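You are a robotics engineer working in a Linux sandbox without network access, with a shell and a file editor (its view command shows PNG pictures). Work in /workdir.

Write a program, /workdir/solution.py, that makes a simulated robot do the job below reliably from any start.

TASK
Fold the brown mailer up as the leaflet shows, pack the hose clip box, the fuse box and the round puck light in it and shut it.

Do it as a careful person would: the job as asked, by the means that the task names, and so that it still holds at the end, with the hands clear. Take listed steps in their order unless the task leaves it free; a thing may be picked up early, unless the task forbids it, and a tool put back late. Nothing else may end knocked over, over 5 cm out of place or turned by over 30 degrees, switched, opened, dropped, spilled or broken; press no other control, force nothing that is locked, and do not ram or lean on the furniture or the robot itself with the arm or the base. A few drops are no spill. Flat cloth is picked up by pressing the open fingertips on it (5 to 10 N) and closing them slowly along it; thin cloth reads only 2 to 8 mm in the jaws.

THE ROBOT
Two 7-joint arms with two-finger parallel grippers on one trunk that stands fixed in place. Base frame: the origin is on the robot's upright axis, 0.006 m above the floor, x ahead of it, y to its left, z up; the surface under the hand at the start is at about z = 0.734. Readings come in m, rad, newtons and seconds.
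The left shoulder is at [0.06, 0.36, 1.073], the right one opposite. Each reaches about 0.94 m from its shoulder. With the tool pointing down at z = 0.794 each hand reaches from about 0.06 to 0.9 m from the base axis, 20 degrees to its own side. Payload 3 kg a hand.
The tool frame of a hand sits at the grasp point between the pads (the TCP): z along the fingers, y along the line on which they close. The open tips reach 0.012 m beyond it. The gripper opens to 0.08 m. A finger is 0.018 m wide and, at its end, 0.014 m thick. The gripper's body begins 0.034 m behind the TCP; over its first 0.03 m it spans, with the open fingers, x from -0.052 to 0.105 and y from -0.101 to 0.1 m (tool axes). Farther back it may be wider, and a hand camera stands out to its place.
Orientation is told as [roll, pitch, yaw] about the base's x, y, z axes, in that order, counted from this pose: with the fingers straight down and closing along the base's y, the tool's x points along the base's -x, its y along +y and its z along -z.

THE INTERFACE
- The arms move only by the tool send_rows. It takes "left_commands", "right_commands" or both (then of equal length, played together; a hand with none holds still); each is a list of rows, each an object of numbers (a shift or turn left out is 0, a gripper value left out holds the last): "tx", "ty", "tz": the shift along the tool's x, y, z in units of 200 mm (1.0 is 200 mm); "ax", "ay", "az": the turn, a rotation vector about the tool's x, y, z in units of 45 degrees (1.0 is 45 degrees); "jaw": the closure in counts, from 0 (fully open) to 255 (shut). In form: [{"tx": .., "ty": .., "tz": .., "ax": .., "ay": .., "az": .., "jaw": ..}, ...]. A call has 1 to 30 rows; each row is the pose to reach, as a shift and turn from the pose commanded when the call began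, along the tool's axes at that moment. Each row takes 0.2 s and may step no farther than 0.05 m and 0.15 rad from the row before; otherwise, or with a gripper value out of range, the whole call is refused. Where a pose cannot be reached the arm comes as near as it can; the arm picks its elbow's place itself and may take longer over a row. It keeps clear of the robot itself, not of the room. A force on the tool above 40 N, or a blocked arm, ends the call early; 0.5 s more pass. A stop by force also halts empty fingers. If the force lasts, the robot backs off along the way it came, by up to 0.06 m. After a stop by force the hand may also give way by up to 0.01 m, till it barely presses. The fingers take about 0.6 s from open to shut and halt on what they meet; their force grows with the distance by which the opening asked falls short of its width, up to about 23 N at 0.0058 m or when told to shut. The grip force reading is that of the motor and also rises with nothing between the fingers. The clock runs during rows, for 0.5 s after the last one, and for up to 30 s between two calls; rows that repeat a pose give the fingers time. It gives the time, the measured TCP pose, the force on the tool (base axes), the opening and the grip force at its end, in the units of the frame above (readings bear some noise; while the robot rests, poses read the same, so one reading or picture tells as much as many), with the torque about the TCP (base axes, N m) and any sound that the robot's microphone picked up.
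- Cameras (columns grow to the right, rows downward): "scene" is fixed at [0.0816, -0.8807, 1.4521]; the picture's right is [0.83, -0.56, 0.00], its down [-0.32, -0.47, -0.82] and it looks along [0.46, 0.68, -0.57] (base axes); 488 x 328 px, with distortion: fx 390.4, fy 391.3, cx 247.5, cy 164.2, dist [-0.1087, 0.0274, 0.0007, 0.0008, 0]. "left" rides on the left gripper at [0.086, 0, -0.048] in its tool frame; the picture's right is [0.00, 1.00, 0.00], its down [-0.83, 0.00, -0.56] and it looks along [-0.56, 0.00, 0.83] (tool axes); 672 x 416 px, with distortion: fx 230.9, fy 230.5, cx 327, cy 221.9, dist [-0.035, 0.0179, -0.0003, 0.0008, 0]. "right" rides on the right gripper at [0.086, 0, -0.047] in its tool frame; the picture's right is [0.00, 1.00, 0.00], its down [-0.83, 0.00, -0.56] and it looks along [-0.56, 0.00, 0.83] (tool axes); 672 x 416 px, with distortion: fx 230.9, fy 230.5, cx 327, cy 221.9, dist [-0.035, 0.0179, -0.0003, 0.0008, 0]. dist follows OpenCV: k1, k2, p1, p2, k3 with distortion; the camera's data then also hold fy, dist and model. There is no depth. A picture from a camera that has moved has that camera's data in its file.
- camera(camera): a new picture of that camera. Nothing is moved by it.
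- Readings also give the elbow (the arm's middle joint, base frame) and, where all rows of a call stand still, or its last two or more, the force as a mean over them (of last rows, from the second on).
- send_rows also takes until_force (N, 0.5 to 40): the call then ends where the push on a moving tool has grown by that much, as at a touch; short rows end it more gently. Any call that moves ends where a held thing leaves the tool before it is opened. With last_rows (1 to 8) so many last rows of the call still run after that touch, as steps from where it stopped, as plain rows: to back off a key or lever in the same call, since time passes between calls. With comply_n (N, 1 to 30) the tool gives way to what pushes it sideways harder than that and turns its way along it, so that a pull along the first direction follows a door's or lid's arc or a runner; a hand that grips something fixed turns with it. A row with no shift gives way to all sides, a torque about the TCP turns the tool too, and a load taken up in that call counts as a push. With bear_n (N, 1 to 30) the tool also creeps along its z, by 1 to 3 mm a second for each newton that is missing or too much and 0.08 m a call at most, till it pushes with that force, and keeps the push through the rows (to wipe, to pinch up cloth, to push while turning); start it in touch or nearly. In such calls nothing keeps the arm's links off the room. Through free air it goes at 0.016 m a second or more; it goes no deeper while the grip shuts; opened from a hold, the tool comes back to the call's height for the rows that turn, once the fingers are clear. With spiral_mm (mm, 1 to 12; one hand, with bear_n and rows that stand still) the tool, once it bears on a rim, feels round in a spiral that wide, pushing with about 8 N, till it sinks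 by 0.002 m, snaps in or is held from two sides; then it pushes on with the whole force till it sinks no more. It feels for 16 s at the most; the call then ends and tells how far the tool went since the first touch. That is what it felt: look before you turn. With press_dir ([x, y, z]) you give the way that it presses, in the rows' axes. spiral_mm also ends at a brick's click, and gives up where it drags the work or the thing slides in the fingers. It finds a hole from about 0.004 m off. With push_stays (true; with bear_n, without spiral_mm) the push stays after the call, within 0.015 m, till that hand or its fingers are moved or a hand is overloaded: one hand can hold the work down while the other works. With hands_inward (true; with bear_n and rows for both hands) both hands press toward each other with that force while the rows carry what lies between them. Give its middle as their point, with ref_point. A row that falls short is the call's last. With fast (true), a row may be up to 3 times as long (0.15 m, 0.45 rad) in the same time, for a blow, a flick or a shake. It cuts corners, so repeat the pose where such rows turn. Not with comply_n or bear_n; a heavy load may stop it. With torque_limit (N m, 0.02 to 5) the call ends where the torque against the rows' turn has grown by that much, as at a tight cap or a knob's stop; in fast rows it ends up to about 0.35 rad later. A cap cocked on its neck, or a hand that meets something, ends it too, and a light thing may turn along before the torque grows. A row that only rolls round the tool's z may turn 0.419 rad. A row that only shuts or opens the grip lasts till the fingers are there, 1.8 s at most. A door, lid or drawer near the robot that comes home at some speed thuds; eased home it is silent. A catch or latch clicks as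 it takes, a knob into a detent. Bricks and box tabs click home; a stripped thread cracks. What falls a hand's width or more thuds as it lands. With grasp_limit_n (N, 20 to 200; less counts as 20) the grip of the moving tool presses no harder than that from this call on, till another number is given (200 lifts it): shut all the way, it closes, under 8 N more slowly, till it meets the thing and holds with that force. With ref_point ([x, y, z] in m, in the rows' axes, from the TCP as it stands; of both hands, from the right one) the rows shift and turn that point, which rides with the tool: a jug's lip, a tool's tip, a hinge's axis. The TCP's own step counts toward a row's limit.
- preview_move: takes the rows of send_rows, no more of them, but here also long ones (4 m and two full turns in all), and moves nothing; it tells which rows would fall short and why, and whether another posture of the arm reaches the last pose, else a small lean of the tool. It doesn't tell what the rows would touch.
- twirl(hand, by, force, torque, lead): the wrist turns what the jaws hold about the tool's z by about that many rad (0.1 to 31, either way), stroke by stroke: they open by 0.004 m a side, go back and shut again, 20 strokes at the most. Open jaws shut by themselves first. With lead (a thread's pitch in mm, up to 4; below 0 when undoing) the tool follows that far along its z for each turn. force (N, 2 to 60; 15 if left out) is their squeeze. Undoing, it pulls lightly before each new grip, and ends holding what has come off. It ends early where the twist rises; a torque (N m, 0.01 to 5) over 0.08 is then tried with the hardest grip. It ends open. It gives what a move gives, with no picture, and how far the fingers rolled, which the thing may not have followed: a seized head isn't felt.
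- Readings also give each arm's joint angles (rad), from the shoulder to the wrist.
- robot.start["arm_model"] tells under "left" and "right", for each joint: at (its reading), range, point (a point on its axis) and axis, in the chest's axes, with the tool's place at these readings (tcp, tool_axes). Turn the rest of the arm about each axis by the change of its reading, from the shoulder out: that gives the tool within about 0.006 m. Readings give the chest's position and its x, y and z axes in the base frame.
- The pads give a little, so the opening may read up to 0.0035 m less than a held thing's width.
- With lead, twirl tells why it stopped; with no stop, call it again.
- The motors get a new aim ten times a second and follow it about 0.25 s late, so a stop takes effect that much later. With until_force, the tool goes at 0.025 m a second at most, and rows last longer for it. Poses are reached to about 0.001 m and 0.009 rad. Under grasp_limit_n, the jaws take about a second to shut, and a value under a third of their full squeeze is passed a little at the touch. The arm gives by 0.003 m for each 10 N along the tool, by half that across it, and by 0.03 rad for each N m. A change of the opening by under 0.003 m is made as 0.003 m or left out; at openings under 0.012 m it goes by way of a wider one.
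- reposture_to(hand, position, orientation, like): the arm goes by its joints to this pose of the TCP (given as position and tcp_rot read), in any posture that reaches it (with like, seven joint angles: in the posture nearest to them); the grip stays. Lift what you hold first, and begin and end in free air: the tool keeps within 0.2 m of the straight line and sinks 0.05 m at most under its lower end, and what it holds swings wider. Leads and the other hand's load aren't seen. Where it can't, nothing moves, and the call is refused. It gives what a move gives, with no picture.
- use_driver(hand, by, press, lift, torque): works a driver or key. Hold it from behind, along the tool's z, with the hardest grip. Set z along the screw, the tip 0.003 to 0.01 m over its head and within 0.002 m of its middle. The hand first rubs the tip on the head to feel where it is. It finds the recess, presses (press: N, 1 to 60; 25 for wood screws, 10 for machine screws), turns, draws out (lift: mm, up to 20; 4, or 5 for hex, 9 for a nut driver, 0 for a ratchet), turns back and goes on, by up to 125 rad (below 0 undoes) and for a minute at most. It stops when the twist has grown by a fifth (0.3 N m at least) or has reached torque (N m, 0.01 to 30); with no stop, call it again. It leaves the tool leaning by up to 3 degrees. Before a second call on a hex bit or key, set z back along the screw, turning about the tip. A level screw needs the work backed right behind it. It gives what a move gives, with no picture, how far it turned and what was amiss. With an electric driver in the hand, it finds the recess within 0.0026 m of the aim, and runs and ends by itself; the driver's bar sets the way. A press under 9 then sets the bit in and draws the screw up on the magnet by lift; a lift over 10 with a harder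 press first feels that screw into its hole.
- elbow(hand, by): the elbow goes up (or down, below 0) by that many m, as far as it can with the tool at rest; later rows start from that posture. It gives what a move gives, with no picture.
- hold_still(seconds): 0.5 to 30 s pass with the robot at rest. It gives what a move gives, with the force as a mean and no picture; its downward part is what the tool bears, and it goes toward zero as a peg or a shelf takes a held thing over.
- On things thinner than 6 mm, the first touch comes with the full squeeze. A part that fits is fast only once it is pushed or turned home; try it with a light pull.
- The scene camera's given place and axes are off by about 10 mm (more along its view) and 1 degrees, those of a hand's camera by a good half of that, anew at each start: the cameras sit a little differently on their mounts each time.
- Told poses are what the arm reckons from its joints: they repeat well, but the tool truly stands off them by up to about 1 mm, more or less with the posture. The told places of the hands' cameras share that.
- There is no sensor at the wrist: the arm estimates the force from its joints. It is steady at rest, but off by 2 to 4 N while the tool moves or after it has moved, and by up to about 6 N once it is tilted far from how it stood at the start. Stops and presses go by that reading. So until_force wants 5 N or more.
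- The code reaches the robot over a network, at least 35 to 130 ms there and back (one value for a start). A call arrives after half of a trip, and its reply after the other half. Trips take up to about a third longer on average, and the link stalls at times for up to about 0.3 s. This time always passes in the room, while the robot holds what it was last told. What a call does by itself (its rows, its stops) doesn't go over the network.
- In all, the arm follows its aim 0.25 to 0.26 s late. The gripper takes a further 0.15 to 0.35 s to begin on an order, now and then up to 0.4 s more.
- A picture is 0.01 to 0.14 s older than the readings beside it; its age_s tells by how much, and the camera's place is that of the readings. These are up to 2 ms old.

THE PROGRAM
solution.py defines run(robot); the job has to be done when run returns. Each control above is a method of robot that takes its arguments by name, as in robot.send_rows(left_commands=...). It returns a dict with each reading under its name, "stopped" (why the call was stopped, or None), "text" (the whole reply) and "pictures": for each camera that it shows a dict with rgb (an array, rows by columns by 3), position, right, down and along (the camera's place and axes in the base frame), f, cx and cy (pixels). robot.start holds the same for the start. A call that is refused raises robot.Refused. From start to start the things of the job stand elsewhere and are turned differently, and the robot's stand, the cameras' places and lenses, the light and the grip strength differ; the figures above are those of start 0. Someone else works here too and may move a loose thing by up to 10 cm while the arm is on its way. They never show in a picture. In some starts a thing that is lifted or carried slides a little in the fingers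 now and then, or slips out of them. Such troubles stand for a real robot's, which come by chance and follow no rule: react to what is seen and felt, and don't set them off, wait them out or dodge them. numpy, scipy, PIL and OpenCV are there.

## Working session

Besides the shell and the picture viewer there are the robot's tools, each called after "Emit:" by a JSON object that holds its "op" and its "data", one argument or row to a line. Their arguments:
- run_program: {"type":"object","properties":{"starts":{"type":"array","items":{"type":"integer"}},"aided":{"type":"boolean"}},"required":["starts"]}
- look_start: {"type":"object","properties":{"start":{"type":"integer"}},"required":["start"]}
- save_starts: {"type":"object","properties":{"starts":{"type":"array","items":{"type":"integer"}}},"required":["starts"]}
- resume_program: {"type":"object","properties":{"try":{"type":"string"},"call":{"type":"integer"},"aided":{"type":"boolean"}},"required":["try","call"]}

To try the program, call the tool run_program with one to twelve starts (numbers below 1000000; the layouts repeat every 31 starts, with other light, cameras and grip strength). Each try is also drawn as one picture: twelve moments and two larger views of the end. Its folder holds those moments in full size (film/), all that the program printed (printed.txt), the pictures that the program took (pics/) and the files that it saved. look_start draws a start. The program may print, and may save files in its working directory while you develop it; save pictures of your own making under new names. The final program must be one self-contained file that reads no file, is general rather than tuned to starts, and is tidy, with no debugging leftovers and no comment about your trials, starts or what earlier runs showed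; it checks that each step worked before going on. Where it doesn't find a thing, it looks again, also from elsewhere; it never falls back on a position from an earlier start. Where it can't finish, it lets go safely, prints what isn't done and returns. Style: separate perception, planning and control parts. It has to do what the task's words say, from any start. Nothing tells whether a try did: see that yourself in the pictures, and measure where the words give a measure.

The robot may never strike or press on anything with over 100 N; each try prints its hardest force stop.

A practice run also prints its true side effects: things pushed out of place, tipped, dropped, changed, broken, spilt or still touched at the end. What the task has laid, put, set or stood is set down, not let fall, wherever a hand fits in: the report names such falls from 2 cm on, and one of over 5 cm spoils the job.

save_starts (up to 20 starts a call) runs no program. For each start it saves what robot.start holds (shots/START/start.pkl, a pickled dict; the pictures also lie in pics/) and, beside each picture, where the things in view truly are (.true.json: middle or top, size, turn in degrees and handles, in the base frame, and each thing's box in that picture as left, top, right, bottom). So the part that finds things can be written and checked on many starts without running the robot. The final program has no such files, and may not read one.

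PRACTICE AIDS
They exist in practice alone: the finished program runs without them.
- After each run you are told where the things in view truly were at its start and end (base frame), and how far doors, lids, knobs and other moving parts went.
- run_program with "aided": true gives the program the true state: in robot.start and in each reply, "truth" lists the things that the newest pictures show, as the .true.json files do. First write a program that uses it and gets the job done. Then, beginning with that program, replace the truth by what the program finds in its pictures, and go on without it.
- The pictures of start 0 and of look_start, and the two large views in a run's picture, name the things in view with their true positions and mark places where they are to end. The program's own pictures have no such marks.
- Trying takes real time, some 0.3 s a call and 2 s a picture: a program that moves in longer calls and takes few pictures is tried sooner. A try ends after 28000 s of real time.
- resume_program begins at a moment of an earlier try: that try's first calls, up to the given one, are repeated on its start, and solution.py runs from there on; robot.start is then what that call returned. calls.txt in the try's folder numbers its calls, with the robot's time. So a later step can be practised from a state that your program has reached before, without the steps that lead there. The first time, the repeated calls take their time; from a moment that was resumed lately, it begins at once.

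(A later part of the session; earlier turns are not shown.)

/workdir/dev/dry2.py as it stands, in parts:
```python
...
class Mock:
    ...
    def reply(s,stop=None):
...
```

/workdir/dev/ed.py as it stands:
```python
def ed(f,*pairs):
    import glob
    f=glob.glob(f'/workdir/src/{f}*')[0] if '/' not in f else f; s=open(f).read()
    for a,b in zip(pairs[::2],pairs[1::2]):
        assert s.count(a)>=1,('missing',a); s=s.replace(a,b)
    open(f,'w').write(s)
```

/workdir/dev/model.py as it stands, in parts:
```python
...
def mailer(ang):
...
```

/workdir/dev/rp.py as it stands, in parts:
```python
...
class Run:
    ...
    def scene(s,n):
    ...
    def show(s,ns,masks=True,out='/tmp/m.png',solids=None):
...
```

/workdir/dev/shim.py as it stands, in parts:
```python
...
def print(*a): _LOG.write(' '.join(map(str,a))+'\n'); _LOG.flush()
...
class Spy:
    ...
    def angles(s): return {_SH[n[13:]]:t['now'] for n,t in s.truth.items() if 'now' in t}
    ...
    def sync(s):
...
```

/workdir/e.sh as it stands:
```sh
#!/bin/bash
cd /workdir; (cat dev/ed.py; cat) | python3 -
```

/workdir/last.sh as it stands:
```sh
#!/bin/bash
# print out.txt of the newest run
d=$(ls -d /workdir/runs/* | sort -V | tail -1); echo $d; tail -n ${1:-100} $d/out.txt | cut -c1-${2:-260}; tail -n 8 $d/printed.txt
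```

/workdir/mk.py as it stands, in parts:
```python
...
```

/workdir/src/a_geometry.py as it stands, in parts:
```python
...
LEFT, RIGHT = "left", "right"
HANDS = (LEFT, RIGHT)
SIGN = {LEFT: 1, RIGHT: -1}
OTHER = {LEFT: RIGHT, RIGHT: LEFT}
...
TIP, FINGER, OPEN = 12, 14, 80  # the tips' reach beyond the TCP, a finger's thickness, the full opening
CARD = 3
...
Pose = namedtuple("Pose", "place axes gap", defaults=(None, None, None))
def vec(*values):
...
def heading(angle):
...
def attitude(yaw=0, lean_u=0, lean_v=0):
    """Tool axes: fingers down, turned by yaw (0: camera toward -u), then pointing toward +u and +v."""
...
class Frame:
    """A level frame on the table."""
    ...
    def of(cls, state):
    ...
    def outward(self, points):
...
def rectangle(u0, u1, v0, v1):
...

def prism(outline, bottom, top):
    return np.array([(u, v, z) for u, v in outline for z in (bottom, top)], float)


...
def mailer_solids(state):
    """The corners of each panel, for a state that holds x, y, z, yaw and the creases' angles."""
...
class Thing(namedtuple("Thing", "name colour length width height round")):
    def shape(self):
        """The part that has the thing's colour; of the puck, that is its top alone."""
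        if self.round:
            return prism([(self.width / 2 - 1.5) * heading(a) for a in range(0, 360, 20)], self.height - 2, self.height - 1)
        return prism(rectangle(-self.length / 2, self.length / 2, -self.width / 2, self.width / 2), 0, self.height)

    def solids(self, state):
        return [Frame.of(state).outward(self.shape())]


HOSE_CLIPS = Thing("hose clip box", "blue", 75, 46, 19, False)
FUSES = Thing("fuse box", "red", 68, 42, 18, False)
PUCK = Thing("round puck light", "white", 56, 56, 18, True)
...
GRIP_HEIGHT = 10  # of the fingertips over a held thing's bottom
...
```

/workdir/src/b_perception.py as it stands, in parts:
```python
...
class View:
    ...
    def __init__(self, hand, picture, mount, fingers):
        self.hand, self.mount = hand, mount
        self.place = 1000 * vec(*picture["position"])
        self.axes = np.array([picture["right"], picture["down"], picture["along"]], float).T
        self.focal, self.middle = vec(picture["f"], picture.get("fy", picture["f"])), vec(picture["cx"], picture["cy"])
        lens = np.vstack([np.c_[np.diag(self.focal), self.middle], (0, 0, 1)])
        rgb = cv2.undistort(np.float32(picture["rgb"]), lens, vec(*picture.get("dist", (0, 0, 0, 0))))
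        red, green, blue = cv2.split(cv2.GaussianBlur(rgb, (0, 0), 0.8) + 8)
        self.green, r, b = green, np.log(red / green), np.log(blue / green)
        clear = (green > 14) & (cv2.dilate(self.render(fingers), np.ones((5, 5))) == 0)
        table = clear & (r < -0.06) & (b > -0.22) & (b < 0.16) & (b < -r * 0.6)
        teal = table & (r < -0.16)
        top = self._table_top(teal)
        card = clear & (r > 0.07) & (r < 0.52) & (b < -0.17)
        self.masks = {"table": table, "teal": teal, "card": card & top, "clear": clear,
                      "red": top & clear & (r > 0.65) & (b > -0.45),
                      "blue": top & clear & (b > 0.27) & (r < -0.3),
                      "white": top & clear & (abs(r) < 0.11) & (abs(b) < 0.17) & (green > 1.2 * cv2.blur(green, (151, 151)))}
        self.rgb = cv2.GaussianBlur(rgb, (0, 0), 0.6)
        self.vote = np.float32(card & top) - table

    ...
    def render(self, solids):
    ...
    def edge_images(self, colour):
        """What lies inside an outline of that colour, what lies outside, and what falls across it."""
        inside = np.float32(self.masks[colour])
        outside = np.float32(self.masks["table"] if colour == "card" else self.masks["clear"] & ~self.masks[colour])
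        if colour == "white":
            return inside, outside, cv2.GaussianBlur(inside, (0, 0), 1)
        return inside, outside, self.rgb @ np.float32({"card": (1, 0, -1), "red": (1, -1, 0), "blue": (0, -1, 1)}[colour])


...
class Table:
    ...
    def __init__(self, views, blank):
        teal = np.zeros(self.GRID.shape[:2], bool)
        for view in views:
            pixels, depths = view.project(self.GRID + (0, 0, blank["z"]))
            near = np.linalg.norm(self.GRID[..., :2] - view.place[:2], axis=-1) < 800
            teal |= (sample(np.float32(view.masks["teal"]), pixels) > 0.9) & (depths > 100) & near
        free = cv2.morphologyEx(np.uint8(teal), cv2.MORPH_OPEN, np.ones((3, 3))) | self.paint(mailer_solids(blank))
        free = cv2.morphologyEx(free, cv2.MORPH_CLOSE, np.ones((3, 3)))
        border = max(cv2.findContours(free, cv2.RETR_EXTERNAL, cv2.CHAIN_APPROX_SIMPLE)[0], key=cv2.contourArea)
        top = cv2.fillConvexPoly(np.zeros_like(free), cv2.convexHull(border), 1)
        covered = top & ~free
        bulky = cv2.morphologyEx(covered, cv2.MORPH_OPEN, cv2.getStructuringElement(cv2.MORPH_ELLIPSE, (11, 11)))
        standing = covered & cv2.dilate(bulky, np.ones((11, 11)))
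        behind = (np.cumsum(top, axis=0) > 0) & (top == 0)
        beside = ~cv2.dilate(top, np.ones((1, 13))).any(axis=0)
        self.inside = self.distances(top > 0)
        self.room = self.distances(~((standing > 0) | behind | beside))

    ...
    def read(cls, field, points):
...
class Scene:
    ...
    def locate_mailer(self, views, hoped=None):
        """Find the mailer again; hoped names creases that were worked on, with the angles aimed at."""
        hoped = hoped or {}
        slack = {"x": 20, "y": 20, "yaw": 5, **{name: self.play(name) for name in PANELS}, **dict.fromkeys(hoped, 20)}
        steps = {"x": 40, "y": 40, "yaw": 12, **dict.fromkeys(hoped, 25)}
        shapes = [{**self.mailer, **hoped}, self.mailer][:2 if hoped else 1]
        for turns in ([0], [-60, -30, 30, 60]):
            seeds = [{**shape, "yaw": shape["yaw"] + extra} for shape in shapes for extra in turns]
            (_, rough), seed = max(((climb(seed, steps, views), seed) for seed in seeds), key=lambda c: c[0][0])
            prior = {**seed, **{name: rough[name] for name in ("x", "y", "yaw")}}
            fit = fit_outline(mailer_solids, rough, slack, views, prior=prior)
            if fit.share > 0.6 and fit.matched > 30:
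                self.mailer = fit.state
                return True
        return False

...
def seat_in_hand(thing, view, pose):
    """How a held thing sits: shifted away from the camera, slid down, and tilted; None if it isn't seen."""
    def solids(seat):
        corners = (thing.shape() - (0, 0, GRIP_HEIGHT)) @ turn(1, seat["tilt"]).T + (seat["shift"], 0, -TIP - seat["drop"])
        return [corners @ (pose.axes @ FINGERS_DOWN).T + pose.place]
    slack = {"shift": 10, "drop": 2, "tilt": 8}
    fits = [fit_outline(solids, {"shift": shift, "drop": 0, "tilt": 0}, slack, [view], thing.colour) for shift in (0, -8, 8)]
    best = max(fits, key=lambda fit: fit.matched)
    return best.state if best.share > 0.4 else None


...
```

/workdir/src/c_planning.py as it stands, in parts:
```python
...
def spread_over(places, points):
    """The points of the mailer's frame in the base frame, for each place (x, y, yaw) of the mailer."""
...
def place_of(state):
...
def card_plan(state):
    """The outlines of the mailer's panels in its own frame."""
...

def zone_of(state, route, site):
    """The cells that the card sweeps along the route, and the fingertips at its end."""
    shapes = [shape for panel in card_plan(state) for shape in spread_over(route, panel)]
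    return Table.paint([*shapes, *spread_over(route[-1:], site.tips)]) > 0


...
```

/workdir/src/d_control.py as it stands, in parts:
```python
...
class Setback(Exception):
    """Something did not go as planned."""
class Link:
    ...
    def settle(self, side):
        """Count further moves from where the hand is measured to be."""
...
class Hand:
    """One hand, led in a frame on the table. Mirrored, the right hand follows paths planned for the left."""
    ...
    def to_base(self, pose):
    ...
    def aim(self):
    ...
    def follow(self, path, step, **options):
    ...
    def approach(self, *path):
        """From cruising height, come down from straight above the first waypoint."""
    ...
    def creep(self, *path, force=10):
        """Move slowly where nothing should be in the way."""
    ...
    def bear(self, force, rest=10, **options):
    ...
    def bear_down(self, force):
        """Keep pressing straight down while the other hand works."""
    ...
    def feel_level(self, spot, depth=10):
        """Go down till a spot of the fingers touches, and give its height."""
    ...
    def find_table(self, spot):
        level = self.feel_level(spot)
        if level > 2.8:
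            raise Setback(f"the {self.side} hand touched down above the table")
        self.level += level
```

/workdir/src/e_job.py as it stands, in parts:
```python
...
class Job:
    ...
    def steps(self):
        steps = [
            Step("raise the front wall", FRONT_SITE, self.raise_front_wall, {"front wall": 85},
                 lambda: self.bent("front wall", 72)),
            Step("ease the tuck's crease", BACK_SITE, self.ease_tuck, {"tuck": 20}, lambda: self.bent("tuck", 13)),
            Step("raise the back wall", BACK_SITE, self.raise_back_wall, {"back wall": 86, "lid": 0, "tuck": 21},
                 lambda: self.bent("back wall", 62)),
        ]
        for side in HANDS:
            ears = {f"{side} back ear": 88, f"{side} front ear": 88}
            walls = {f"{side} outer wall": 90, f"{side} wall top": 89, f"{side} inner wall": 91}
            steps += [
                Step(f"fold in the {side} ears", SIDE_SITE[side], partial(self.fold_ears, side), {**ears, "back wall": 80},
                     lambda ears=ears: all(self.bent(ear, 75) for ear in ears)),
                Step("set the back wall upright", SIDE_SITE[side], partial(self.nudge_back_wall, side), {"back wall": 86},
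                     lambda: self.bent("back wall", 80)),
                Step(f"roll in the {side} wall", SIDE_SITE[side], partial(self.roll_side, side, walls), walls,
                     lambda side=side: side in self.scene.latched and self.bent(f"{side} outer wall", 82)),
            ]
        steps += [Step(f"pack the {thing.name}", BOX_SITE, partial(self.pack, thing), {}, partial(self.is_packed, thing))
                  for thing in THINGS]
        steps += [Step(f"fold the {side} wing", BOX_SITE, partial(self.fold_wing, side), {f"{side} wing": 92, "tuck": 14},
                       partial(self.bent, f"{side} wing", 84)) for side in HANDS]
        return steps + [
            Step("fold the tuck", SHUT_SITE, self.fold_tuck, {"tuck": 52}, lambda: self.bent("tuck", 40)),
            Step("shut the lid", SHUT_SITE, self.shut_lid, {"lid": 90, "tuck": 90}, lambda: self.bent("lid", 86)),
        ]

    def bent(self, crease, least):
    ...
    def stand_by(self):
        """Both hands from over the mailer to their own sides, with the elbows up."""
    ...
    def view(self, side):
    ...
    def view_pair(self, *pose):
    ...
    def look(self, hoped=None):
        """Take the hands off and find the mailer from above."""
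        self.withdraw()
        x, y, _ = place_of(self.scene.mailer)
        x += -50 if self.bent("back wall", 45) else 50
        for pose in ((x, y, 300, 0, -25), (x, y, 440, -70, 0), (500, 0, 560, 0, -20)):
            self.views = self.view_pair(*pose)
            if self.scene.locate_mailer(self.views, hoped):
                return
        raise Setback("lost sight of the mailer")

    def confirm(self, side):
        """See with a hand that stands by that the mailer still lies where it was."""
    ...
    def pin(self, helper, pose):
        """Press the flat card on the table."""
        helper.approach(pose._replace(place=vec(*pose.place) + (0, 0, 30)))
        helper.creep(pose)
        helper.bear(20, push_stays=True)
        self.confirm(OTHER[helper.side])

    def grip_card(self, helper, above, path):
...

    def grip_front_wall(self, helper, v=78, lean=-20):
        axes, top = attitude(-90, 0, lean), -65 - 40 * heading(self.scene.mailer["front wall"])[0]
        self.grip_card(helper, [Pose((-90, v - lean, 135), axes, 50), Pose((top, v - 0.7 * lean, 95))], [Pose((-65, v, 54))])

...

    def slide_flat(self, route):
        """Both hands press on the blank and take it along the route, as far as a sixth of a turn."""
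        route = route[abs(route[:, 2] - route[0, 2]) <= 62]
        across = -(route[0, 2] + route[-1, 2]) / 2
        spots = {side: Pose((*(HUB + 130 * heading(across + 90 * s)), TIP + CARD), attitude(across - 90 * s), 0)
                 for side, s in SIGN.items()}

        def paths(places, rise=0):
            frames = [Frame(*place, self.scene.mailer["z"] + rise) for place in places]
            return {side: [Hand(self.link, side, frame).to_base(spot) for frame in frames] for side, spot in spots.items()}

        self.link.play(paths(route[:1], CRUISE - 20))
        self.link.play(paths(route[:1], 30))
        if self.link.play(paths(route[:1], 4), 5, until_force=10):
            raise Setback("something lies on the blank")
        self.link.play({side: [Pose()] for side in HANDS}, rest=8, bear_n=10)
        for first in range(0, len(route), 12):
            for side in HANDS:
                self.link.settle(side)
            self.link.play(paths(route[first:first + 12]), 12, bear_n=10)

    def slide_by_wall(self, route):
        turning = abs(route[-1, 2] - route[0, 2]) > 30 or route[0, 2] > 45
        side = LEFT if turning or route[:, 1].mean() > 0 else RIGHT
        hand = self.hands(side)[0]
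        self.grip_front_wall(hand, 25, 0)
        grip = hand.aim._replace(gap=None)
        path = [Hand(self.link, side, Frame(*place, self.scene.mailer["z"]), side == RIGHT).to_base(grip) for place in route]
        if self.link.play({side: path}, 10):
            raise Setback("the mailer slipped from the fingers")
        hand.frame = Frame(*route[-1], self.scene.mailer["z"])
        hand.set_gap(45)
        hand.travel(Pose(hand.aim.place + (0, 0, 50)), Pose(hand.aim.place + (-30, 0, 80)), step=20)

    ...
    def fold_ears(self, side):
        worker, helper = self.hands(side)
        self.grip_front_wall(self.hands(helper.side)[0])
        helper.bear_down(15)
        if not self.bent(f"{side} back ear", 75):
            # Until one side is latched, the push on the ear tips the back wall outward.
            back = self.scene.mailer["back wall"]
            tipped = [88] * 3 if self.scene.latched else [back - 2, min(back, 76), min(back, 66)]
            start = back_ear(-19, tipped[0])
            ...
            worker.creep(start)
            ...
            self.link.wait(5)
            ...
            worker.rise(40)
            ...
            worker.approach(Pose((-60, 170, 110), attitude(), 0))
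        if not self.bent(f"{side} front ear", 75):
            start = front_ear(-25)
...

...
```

View /tmp/m.png

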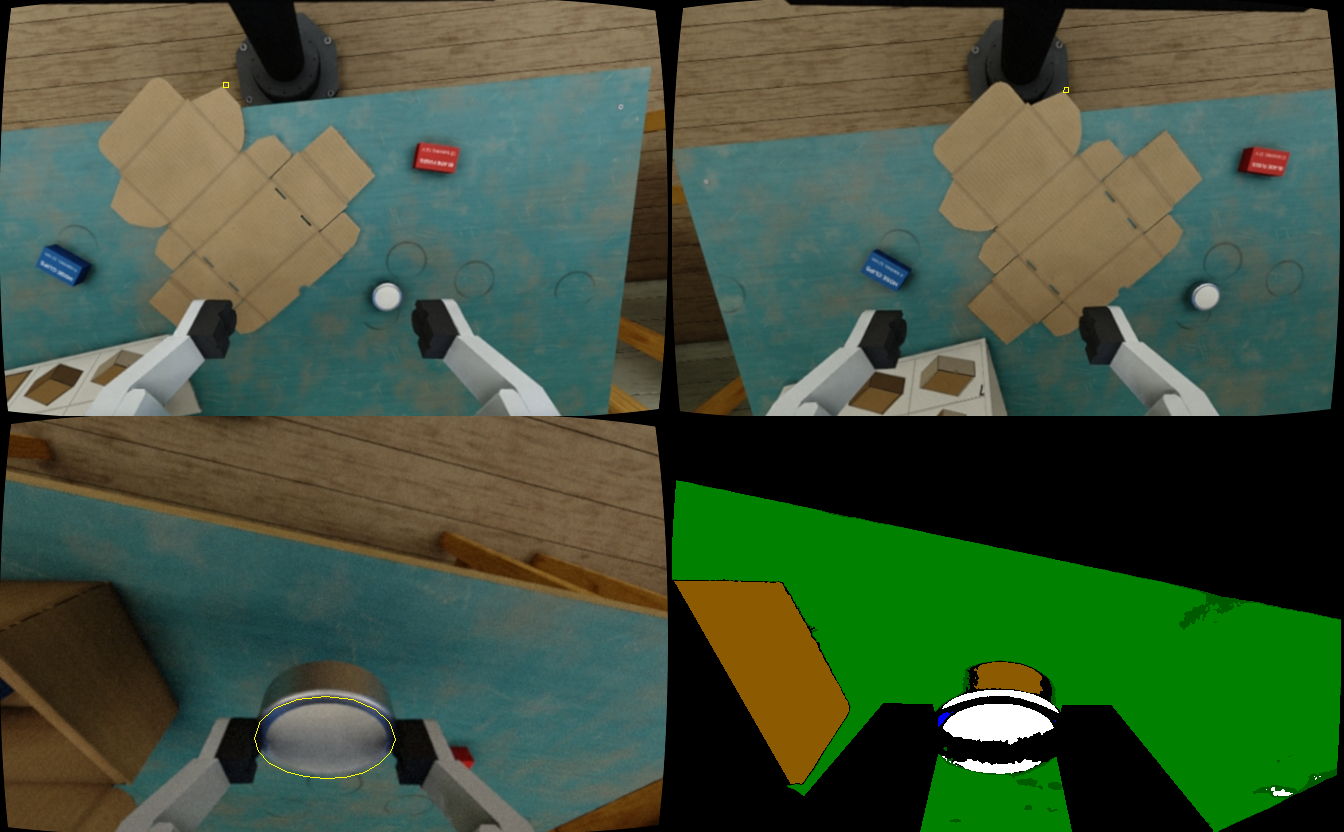

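```bash
cd /workdir && cat > exp/cage.py <<'E'
def experiment(job,spy):
    job.stand_by(); spy.quiet=1; first=True; L=job.link
    for name,z,step,play in [('a',0.8,12,3),('b',1.5,12,3),('c',0,12,3),('d',2.2,12,3),('e',-0.7,12,3),('f',0.8,22,3)]:
        out=[]
        for k in range(4):
            spy.sync(); p=place_of(job.scene.mailer); route=np.linspace(p,vec(470,10,-10) if k%2==0 else vec(435,-20,28),10)
            d=1 if k<2 else -1
            spots = {side: Pose((s*d*(65.4+9+play),s*(160.2+14+play), TIP), attitude(), 0) for side, s in SIGN.items()}
            def paths(places, rise=0):
                frames = [Frame(*place, job.scene.mailer["z"] + rise) for place in places]
                return {side: [Hand(L, side, frame).to_base(spot) for frame in frames] for side, spot in spots.items()}
            try:
                if first: L.play(paths(route[:1],300)); first=False
                L.play(paths(route[:1],25),rest=2)
                for h in HANDS: L.settle(h)
                L.play(paths(route[:1],z),5)
                L.play(paths(route,z),step,rest=1)
                F=L.reply['left_wrist_force'],L.reply['right_wrist_force']
                spy.sync(); out.append(f'{place_of(job.scene.mailer)-route[-1]} F{F[0][2]:.0f},{F[1][2]:.0f} {max(spy.angles().values()):.0f}')
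            except Setback as e: out.append('STOP')
            L.play({h:[Pose(L.aim[h].place+(0,0,25))] for h in HANDS},15)
        print(name,' ; '.join(out))
E
./mk.py from=053_start6:0 exp=exp/cage.py
```

```text
resume at call 25
```

Emit:
{"op": "resume_program", "data": {
  "try": "053_start6",
  "call": 25,
  "aided": true
}}

```text
start 6: the program ran to its end; ended at 241 s after 102 calls; force stops 8, the hardest at 57 N; side effects: none; picture: runs/057_start6/film.png
truly, at the start (base frame, m): brown mailer middle [0.423, 0.0, 0.745], turned -62.0 degrees; hose clip box middle [0.567, -0.311, 0.753], turned -10.0 degrees; brown mailer inside top [0.426, 0.002, 0.747], turned -62.0 degrees; fuse box middle [0.58, 0.318, 0.753], turned -108.0 degrees; round puck light middle [0.424, 0.33, 0.753], turned -140.0 degrees; brown mailer right back ear middle [0.568, -0.069, 0.745], turned to 0.0 degrees (shut 90.0, open 0.0); brown mailer right inner wall middle [0.522, -0.187, 0.745], turned to 0.0 degrees (shut 90.0, open 0.0); brown mailer right wall top middle [0.505, -0.155, 0.745], turned to 0.0 degrees (shut 90.0, open 0.0); brown mailer right outer wall middle [0.487, -0.122, 0.745], turned to 0.0 degrees (shut 90.0, open 0.0); brown mailer right lid wing middle [0.65, -0.013, 0.745], turned to 0.0 degrees (shut 90.0, open 0.0); brown mailer left lid wing middle [0.54, 0.195, 0.745], turned to 0.0 degrees (shut 90.0, open 0.0); brown mailer back wall middle [0.51, 0.046, 0.745], turned to -0.0 degrees (shut 90.0, open 0.0); brown mailer right front ear middle [0.398, -0.159, 0.745], turned to -0.0 degrees (shut 90.0, open 0.0); mailer leaflet middle [0.813, -0.319, 0.877], turned -106.0 degrees; brown mailer tuck flap middle [0.677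, 0.134, 0.745], turned to -0.0 degrees (shut 90.0, open 0.0); brown mailer lid middle [0.595, 0.091, 0.745], turned to -0.0 degrees (shut 90.0, open 0.0)
truly, at the end (base frame, m): brown mailer middle [0.435, -0.02, 0.745], turned -64.0 degrees; hose clip box middle [0.567, -0.311, 0.753], turned -10.0 degrees; brown mailer inside top [0.439, -0.018, 0.747], turned -64.0 degrees; fuse box middle [0.58, 0.318, 0.753], turned -108.0 degrees; round puck light middle [0.424, 0.33, 0.753], turned -140.0 degrees; brown mailer right back ear middle [0.579, -0.093, 0.746], turned to 0.8 degrees (shut 90.0, open 0.0); brown mailer left front ear middle [0.292, 0.053, 0.746], turned to 0.7 degrees (shut 90.0, open 0.0); brown mailer right wall top middle [0.512, -0.177, 0.746], turned to -0.1 degrees (shut 90.0, open 0.0); brown mailer left wall top middle [0.358, 0.137, 0.746], turned to 0.1 degrees (shut 90.0, open 0.0); brown mailer right outer wall middle [0.496, -0.144, 0.745], turned to 0.1 degrees (shut 90.0, open 0.0); brown mailer right inner wall middle [0.529, -0.21, 0.745], turned to -0.1 degrees (shut 90.0, open 0.0); brown mailer left inner wall middle [0.342, 0.17, 0.746], turned to 0.1 degrees (shut 90.0, open 0.0); brown mailer left outer wall middle [0.375, 0.103, 0.746], turned to 0.4 degrees (shut 90.0, open 0.0); brown mailer right lid wing middle [0.662, -0.04, 0.745], turned to 0.0 degrees (shut 90.0, open 0.0); brown mailer back wall middle [0.523, 0.023, 0.745], turned to -0.0 degrees (shut 90.0, open 0.0); brown mailer front wall middle [0.348, -0.063, 0.745], turned to 0.0 degrees (shut 90.0, open 0.0)
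truly, parts that move: brown mailer right back ear turns from 90 (shut) to 0 (open) degrees: 0 at the start, 0 to 1.3 on the way, 0.8 at the end; brown mailer right inner wall turns from 90 (shut) to 0 (open) degrees: 0 at the start, -0.1 to 0 on the way, -0.1 at the end; brown mailer right wall top turns from 90 (shut) to 0 (open) degrees: 0 at the start, -0.1 to 0 on the way, -0.1 at the end; brown mailer right outer wall turns from 90 (shut) to 0 (open) degrees: 0 at the start, 0 to 0.2 on the way, 0.1 at the end; brown mailer right lid wing turns from 90 (shut) to 0 (open) degrees: 0 at the start, 0 to 0.1 on the way, 0 at the end; brown mailer left lid wing turns from 90 (shut) to 0 (open) degrees: 0 at the start, 0 to 0 on the way, 0 at the end; brown mailer back wall turns from 90 (shut) to 0 (open) degrees: -0 at the start, -0 to -0 on the way, -0 at the end; brown mailer right front ear turns from 90 (shut) to 0 (open) degrees: -0 at the start, -0 to 0.9 on the way, 0.4 at the end
```

```bash
cd /workdir && ./last.sh 30 220
```

```text
/workdir/runs/057_start6
  [28] SEE2  [422.9   0.4  27.9] |M -0 -0 -1 y0| 259/0.99
a [-3.  1.  3.] F-1,0 0 ; [ 0.  0. -1.] F1,-1 1 ; [ 0. -2.  1.] F1,0 1 ; [ 3.  1. -3.] F1,-2 0
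b [-3.  0.  2.] F-0,-3 1 ; [ 1. -1. -1.] F0,1 1 ; [ 0. -2.  1.] F1,-3 1 ; [ 1.  0. -3.] F0,-3 1
[67] _run_module_as_main+25._run_code L(99 172 12.4) F(1 -0 -0) g0.0 R(-86 -168 12.6) F(-1 4 -0) g0.0 |M 2 0 -1 y-3| stopped in row 5 (left hand): LIMIT 47 N
[75] _run_module_as_main+25._run_code L(37 203 12.0) F(0 -1 1) g0.0 R(25 -184 12.3) F(-0 2 -1) g0.0 |M 29 9 -1 y-25| stopped in row 15 (left hand): LIMIT 41 N
c STOP ; [ 1. -1. -1.] F3,-2 1 ; STOP ; [ 2.  0. -3.] F6,-0 0
d [-2. -1.  2.] F1,0 0 ; [ 1.  0. -1.] F0,-1 1 ; [-10.  -3.   5.] F1,3 1 ; [ 1.  0. -2.] F0,1 0
[99] _run_module_as_main+25._run_code L(91 173 11.9) F(-0 0 -0) g0.0 R(-85 -170 12.0) F(-1 1 -2) g0.0 |M -0 1 -1 y-2| stopped in row 5 (left hand): LIMIT 47 N
[103] _run_module_as_main+25._run_code L(73 179 12.2) F(1 -0 2) g0.0 R(-73 -179 11.9) F(-3 0 5) g0.0 |M 0 0 -1 y1| stopped in row 6 (right hand): LIMIT 40 N
[107] _run_module_as_main+25._run_code L(-44 188 11.9) F(0 3 8) g0.2 R(64 -183 12.2) F(-1 2 -2) g0.0 |M 8 2 -1 y-7| stopped in row 7 (left hand): LIMIT 57 N
[110] _run_module_as_main+25._run_code L(-77 177 12.3) F(1 -0 2) g0.0 R(78 -178 11.9) F(-1 2 -0) g0.0 |M 0 0 -1 y0| stopped in row 6 (left hand): LIMIT 40 N
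e STOP ; STOP ; STOP ; STOP
[114] _run_module_as_main+25._run_code L(123 165 12.0) F(1 1 2) g0.0 R(-98 -153 12.9) F(-2 2 -0) g0.0 |M 8 6 -1 y-10| stopped in row 6 (left hand): LIMIT 42 N
[122] _run_module_as_main+25._run_code L(66 201 12.2) F(0 0 0) g0.0 R(10 -182 12.8) F(-0 -0 -0) g0.0 |M 35 9 -1 y-32| stopped in row 11 (left hand): LIMIT 40 N
f STOP ; [ 0.  0. -1.] F1,-2 1 ; STOP ; [ 1.  0. -2.] F0,0 1
```

```bash
cd /workdir && ./e.sh <<'E'
ed('c','''def zone_of(state, route, site):
    """The cells that the card sweeps along the route, and the fingertips at its end."""
    shapes = [shape for panel in card_plan(state) for shape in spread_over(route, panel)]
''','''def notch_paths(route):
    """Paths for the shut fingers in two opposite notches of the flat blank, as far as the hands can follow it."""
    def track(hand, corner):
        yaw, poses = -60 * SIGN[hand], []
        for place in route:
            c, s = abs(heading(place[2] - yaw))
            notch = SIGN[hand] * corner * (68 + 9 * c + FINGER * s, 163 + 9 * s + FINGER * c)
            poses.append(Pose(vec(*spread_over([place], [notch])[0, 0], TIP + CARD / 2), attitude(yaw), 0))
        return poses

    options = []
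    for corner in itertools.product((1, -1), repeat=2):
        paths = {hand: track(hand, vec(*corner)) for hand in HANDS}
        spans = vec(*(left.place[1] - right.place[1] for left, right in zip(*paths.values())))
        count = np.cumprod(spans > 70).sum()
        options.append(((count, spans[:count].sum()), {hand: path[:count] for hand, path in paths.items()}))
    return max(options, key=lambda option: option[0])[1]


def zone_of(state, route, site):
    """The cells that the card and the steering fingers sweep along the route, and the fingertips at its end."""
    notches = [rectangle(-100, 100, -195, 195)] if len(route) > 1 and state["front wall"] < 60 else []
    shapes = [shape for part in card_plan(state) + notches for shape in spread_over(route, part)]
''')
s=open('src/e_job.py').read()
a=s.index('    def slide_flat'); b=s.index('    def slide_by_wall')
ed('e',s[a:b],'''    def slide_flat(self, route):
        """Steer the blank by its edges, with the fingertips just clear of the table."""
        hands, paths = list(map(self.table_hand, HANDS)), notch_paths(route)
        for hand in hands:
            start = paths[hand.side][0]
            hand.approach(start._replace(place=start.place + (0, 0, 30)))
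            self.confirm(OTHER[hand.side] if hand is hands[0] else hand.side)
            hand.creep(Pose(start.place + (0, 0, 4)))
            hand.find_table((0, 0, TIP))
            hand.follow([start], 1)
        if self.link.play({hand.side: list(map(hand.to_base, paths[hand.side])) for hand in hands}, 10, until_force=9):
            raise Setback("the blank caught on something")

'''.replace('''            self.confirm(OTHER[hand.side] if hand is hands[0] else hand.side)
''',''),'''        self.grip_front_wall(hand, 25, 0)''','''        self.grip_front_wall(hand, 45, -14)''',
'''    def grip_front_wall(self, helper, v=78, lean=-20):
''','''    def grip_front_wall(self, helper, v=78, lean=-20):
        """The hand leans along the wall, because pads set square to the card's edge can snag on it."""
''','''        helper.creep(pose)
        helper.bear(20, push_stays=True)
''','''        helper.creep(pose)
        helper.feel_level((0, 0, TIP))
        helper.bear_down(20)
''','''            self.views = self.view_pair(*pose)
            if self.scene.locate_mailer(self.views, hoped):
''','''            self.views = self.view_pair(*pose)
            if self.scene.locate_mailer(self.views + side_views, hoped):
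''','''        x += -50 if self.bent("back wall", 45) else 50
''','''        # An ear that still sticks out shows against the table only from above its own side.
        side_views = self.view_pair(x + 20, y, 380, -90, 0) if any("ear" in crease for crease in hoped or ()) else []
        x += -50 if self.bent("back wall", 45) else 50
''','''self.bent(ear, 75) for ear''','''self.bent(ear, 50) for ear''','''back ear", 75)''','''back ear", 50)''','''front ear", 75)''','''front ear", 50)''')
ed('d','''        if level > 2.8:''','''        if level > 2:''')
ed('b','''        border = max(cv2.findContours(free, cv2.RETR_EXTERNAL, cv2.CHAIN_APPROX_SIMPLE)[0], key=cv2.contourArea)
        top = cv2.fillConvexPoly(np.zeros_like(free), cv2.convexHull(border), 1)
''','''        _, labels, stats, _ = cv2.connectedComponentsWithStats(free)
        bare = teal & (labels == 1 + stats[1:, cv2.CC_STAT_AREA].argmax())
        top = cv2.fillConvexPoly(np.zeros_like(free), cv2.convexHull(cv2.findNonZero(np.uint8(bare))), 1)
''','''                      "red": top''','''                      "any": top & clear & ~table,
                      "red": top''','''        outside = np.float32(self.masks["table"] if colour == "card" else self.masks["clear"] & ~self.masks[colour])
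        if colour == "white":
''','''        outside = np.float32(self.masks["table"] if colour in ("card", "any") else self.masks["clear"] & ~self.masks[colour])
        if colour in ("white", "any"):
''','''    slack = {"shift": 10, "drop": 2, "tilt": 8}
    fits = [fit_outline(solids, {"shift": shift, "drop": 0, "tilt": 0}, slack, [view], thing.colour) for shift in (0, -8, 8)]
''','''    slack, colour = {"shift": 10, "drop": 2, "tilt": 8}, "any" if thing.round else thing.colour
    fits = [fit_outline(solids, {"shift": shift, "drop": 0, "tilt": 0}, slack, [view], colour) for shift in (0, -8, 8)]
''','''(thing.shape() - (0, 0, GRIP_HEIGHT))''','''(thing.body() - (0, 0, GRIP_HEIGHT))''','''            (_, rough), seed = max(((climb(seed, steps, views), seed) for seed in seeds), key=lambda c: c[0][0])
''','''            (_, rough), seed = max(((climb(seed, steps, views), seed) for seed in seeds),
                                   key=lambda c: c[0][0] + 100 * (hoped.items() <= c[1].items()))
''')
ed('a','''    def shape(self):
        """The part that has the thing's colour; of the puck, that is its top alone."""
        if self.round:
            return prism([(self.width / 2 - 1.5) * heading(a) for a in range(0, 360, 20)], self.height - 2, self.height - 1)
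        return prism(rectangle(-self.length / 2, self.length / 2, -self.width / 2, self.width / 2), 0, self.height)

    def solids(self, state):
        return [Frame.of(state).outward(self.shape())]
''','''    def body(self):
        if self.round:
            return prism(circle(self.width / 2), 0, self.height - 1)
        return prism(rectangle(-self.length / 2, self.length / 2, -self.width / 2, self.width / 2), 0, self.height)

    def solids(self, state):
        """The part that has the thing's colour; of the puck, that is its top alone."""
        part = prism(circle(self.width / 2 - 1.5), self.height - 3, self.height - 1) if self.round else self.body()
        return [Frame.of(state).outward(part)]
''','''def prism(''','''def circle(radius):
    return [radius * heading(angle) for angle in range(0, 360, 20)]


def prism(''')
E
cat > /tmp/t5.py <<'E'
exec(open('/workdir/dev/rp.py').read())
fo=fit_outline
def fit_outline(*a,**k):
    f=fo(*a,**k)
    if 'shift' in f.state: print('   ',vec(*f.state.values()),f.matched,round(f.share,2),end='')
    return f
for name,n,th in [('053_start1',399,PUCK),('053_start1',419,PUCK),('052_start8',387,PUCK),('053_start1',376,HOSE_CLIPS),('052_start8',364,HOSE_CLIPS),('052_start8',409,FUSES)]:
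    r=Run(name); seat_in_hand(th,r.view(n),Pose(*r.pics[n][2])); print()
cl=climb
def climb(g,s,v):
    b,st=cl(g,s,v); print('   climb',[round(g[k]) for k in s if 'ear' in k],round(b),[round(st[k]) for k in s if 'ear' in k],end=''); return b,st
for name in ['053_start2','053_start7','053_start5','051_start8']:
    r=Run(name)
    for n,k,before,hoped,lat,ang in r.L['fits']:
        if hoped and any('ear' in h for h in hoped):
            sc=r.scene(n); sc.mailer=before; sc.latched=lat; sc.locate_mailer([r.view(n-1),r.view(n)],hoped); print(name,n,[round(sc.mailer[h]) for h in hoped])
E
python3 /tmp/t5.py
```

```text
    [4.7 3.9 1.4] 30 0.61    [4.5 3.8 1.5] 30 0.61    [4.7 4.  1.4] 30 0.61
    [4.8 3.6 2.1] 31 0.65    [4.8 3.5 2.2] 31 0.65    [4.9 3.6 2.1] 31 0.65
    [2.9 1.8 2. ] 29 0.57    [2.8 1.7 2.1] 29 0.57    [2.8 1.7 2.1] 29 0.57
    [ 2.2  2.5 -2. ] 40 0.8    [ 2.2  2.5 -2.1] 41 0.82    [ 2.3  2.6 -2.1] 41 0.82
    [-0.4 -0.1  0.6] 58 0.78    [-0.4 -0.1  0.6] 58 0.78    [-0.4 -0.1  0.6] 58 0.78
    [ 2.6  2.2 -2. ] 46 0.82    [ 2.6  2.2 -2.1] 46 0.82    [ 2.6  2.2 -2. ] 46 0.82
   climb [88, 88] 55601 [88, 88]   climb [-5, -6] 55390 [85, 6]053_start2 185 [83, 88, 64]
   climb [88, 88] 41848 [89, 88]   climb [-6, -5] 41871 [87, 2]053_start2 286 [85, 88, 88]
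   climb [88, 88] 38777 [91, 88]   climb [60, -1] 41717 [80, 1]053_start2 315 [86, -1, 88]
   climb [88, 88] 58435 [88, 88]   climb [-3, -4] 58229 [89, 7]053_start7 170 [86, 88, 64]
   climb [88, 88] 42226 [88, 88]   climb [-6, -4] 43465 [82, -1]053_start7 286 [59, -1, 88]
   climb [88, 88] 43472 [90, 88]   climb [59, -1] 43639 [88, -1]053_start7 315 [85, -1, 88]
   climb [88, 88] 57662 [86, 88]   climb [-8, -1] 57432 [85, 6]053_start5 263 [82, 88, 64]
   climb [88, 88] 41904 [88, 88]   climb [-8, -1] 44124 [83, -1]053_start5 364 [67, -1, 89]
   climb [88, 88] 45291 [88, 88]   climb [67, -1] 45330 [87, -1]053_start5 393 [89, 88, 88]
   climb [88, 88] 62918 [84, 88]   climb [-6, -6] 62683 [82, 8]051_start8 199 [84, 88, 64]
   climb [88, 88] 52436 [88, 88]   climb [-6, -6] 52034 [64, 2]051_start8 297 [91, 88, 89]
```

```bash
cd /workdir && cat > /tmp/t6.py <<'E'
exec(open('/workdir/dev/rp.py').read())
r=Run('053_start5')
for n,k,before,hoped,lat,ang in r.L['fits']:
    if n==364:
        V=[r.view(n-1),r.view(n)]; st={**before,**hoped}; print(place_of(st))
        for s in (st,before):
            b,o=climb(s,{"x": 40, "y": 40, "yaw": 12, **dict.fromkeys(hoped, 25)},V); print(b,place_of(o),[round(o[h]) for h in hoped])
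        r.show([n-1,n],solids=mailer_solids(st),masks=False)
E
python3 /tmp/t6.py
```

```text
[519.5  40.9  -4.8]
41904.2 [528.3  40.9  -5.3] [88, 88, 90]
44124.2 [522.7  40.9  -5.8] [83, -1, 88]
```

```bash
cd /workdir && cat >> /tmp/t6.py <<'E'
        print([[v.vote[v.render(mailer_solids(s))>0].sum() for v in V] for s in (st,before,o)])
        r.show([n-1,n],solids=mailer_solids(st))
E
python3 /tmp/t6.py
```

```text
[519.5  40.9  -4.8]
41904.2 [528.3  40.9  -5.3] [88, 88, 90]
44124.2 [522.7  40.9  -5.8] [83, -1, 88]
[[np.float32(19218.0), np.float32(16972.0)], [np.float32(22730.0), np.float32(20270.0)], [np.float32(23233.0), np.float32(21118.0)]]
```

View /tmp/m.png

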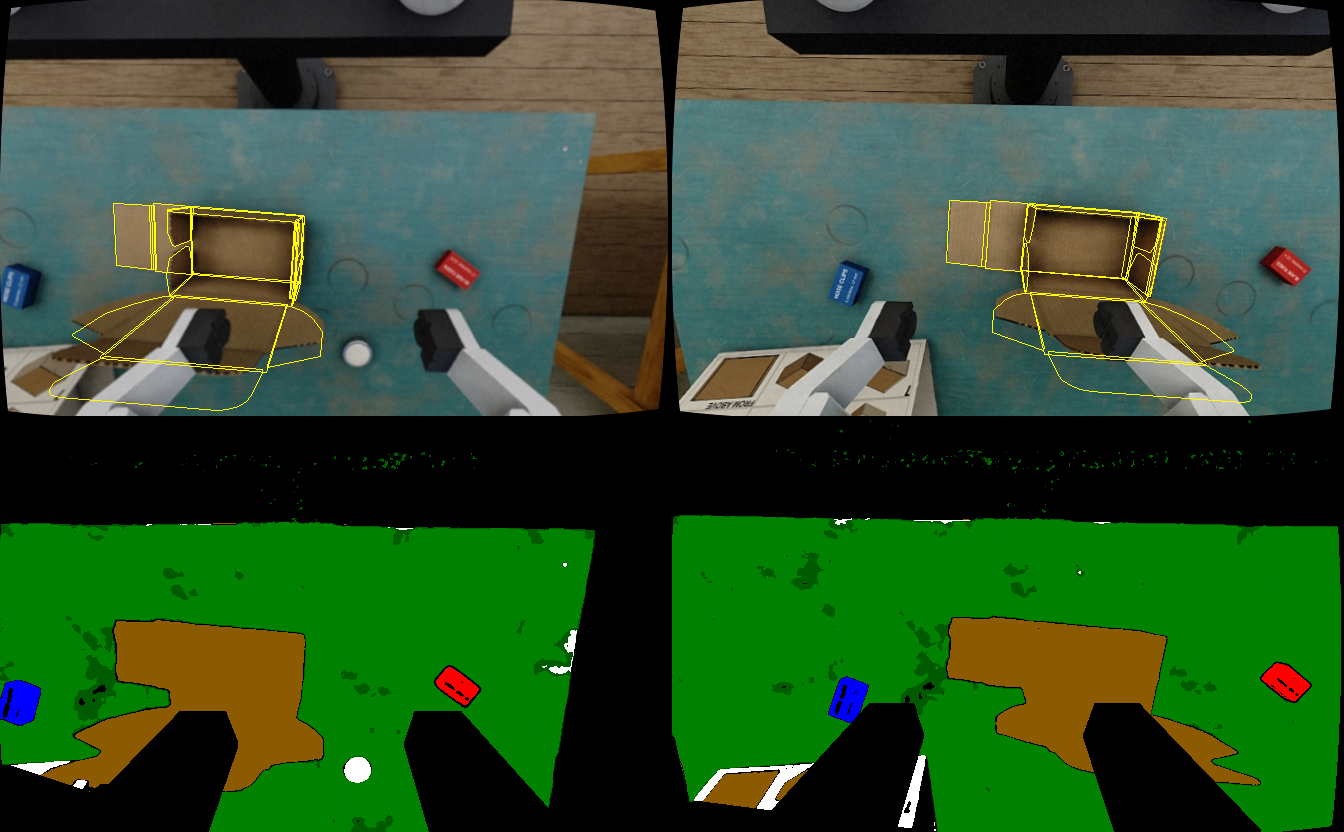

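```bash
cd /workdir && ./e.sh <<'E'
ed('b','''def climb(guess, slack, views):
    """Move the values named in slack till the mailer's model covers most card and least table."""
    def score(state):
        solids = mailer_solids(state)
        cover = sum(view.vote[view.render(solids) > 0].sum() for view in views)
        return cover - 60 *''','''def cover(state, views):
    """How many more pixels of card than of table the mailer's model covers."""
    solids = mailer_solids(state)
    return sum(view.vote[view.render(solids) > 0].sum() for view in views)


def climb(guess, slack, views):
    """Move the values named in slack till the cover is best."""
    def score(state):
        return cover(state, views) - 60 *''','''            (_, rough), seed = max(((climb(seed, steps, views), seed) for seed in seeds),
                                   key=lambda c: c[0][0] + 100 * (hoped.items() <= c[1].items()))
''','''            (_, rough), seed = max(((climb(seed, steps, views), seed) for seed in seeds), key=lambda c: c[0][0])
''','''                self.mailer = fit.state
                return True
        return False
''','''                self.mailer = self.weigh_creases(fit.state, hoped, views)
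                return True
        return False

    def weigh_creases(self, state, hoped, views):
        """Where card hides card, the outline leaves an angle open: the hoped one stands unless the views deny it."""
        for crease, aim in hoped.items():
            for angle, margin in ((self.mailer[crease], 100), (aim, -100)):
                trial = {**state, crease: angle}
                if abs(angle - state[crease]) > 15 and cover(trial, views) > cover(state, views) + margin:
                    state = trial
        return state
''','''    slack, colour = {"shift": 10, "drop": 2, "tilt": 8}''','''    slack, colour = {"shift": 10, "drop": 2, "tilt": 8}''')
ed('e','''SIDE_SITE[side], partial(self.fold_ears, side), {**ears, "back wall": 80},
''','''SIDE_SITE[side], partial(self.fold_ears, side), {**ears, "back wall": back},
''','''        for side in HANDS:
            ears = ''','''        for side, back in ((LEFT, 66), (RIGHT, 88)):
            ears = ''','''abs(seat["shift"]) > 8 or seat["drop"] > 5''','''abs(seat["shift"] - 2) > 9 or seat["drop"] > 7''')
E
python3 /tmp/t5.py | tail -11 | sed 's/.*\(05._start\)/\1/' | paste -sd' '; ./mk.py tries=2
```

```text
053_start2 185 [83, 88, 64] 053_start2 286 [88, 88, 88] 053_start2 315 [86, 88, 88] 053_start7 170 [86, 88, 64] 053_start7 286 [88, 88, 88] 053_start7 315 [85, 88, 88] 053_start5 263 [82, 88, 64] 053_start5 364 [88, 88, 89] 053_start5 393 [88, 88, 88] 051_start8 199 [84, 88, 64] 051_start8 297 [91, 88, 89]
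```

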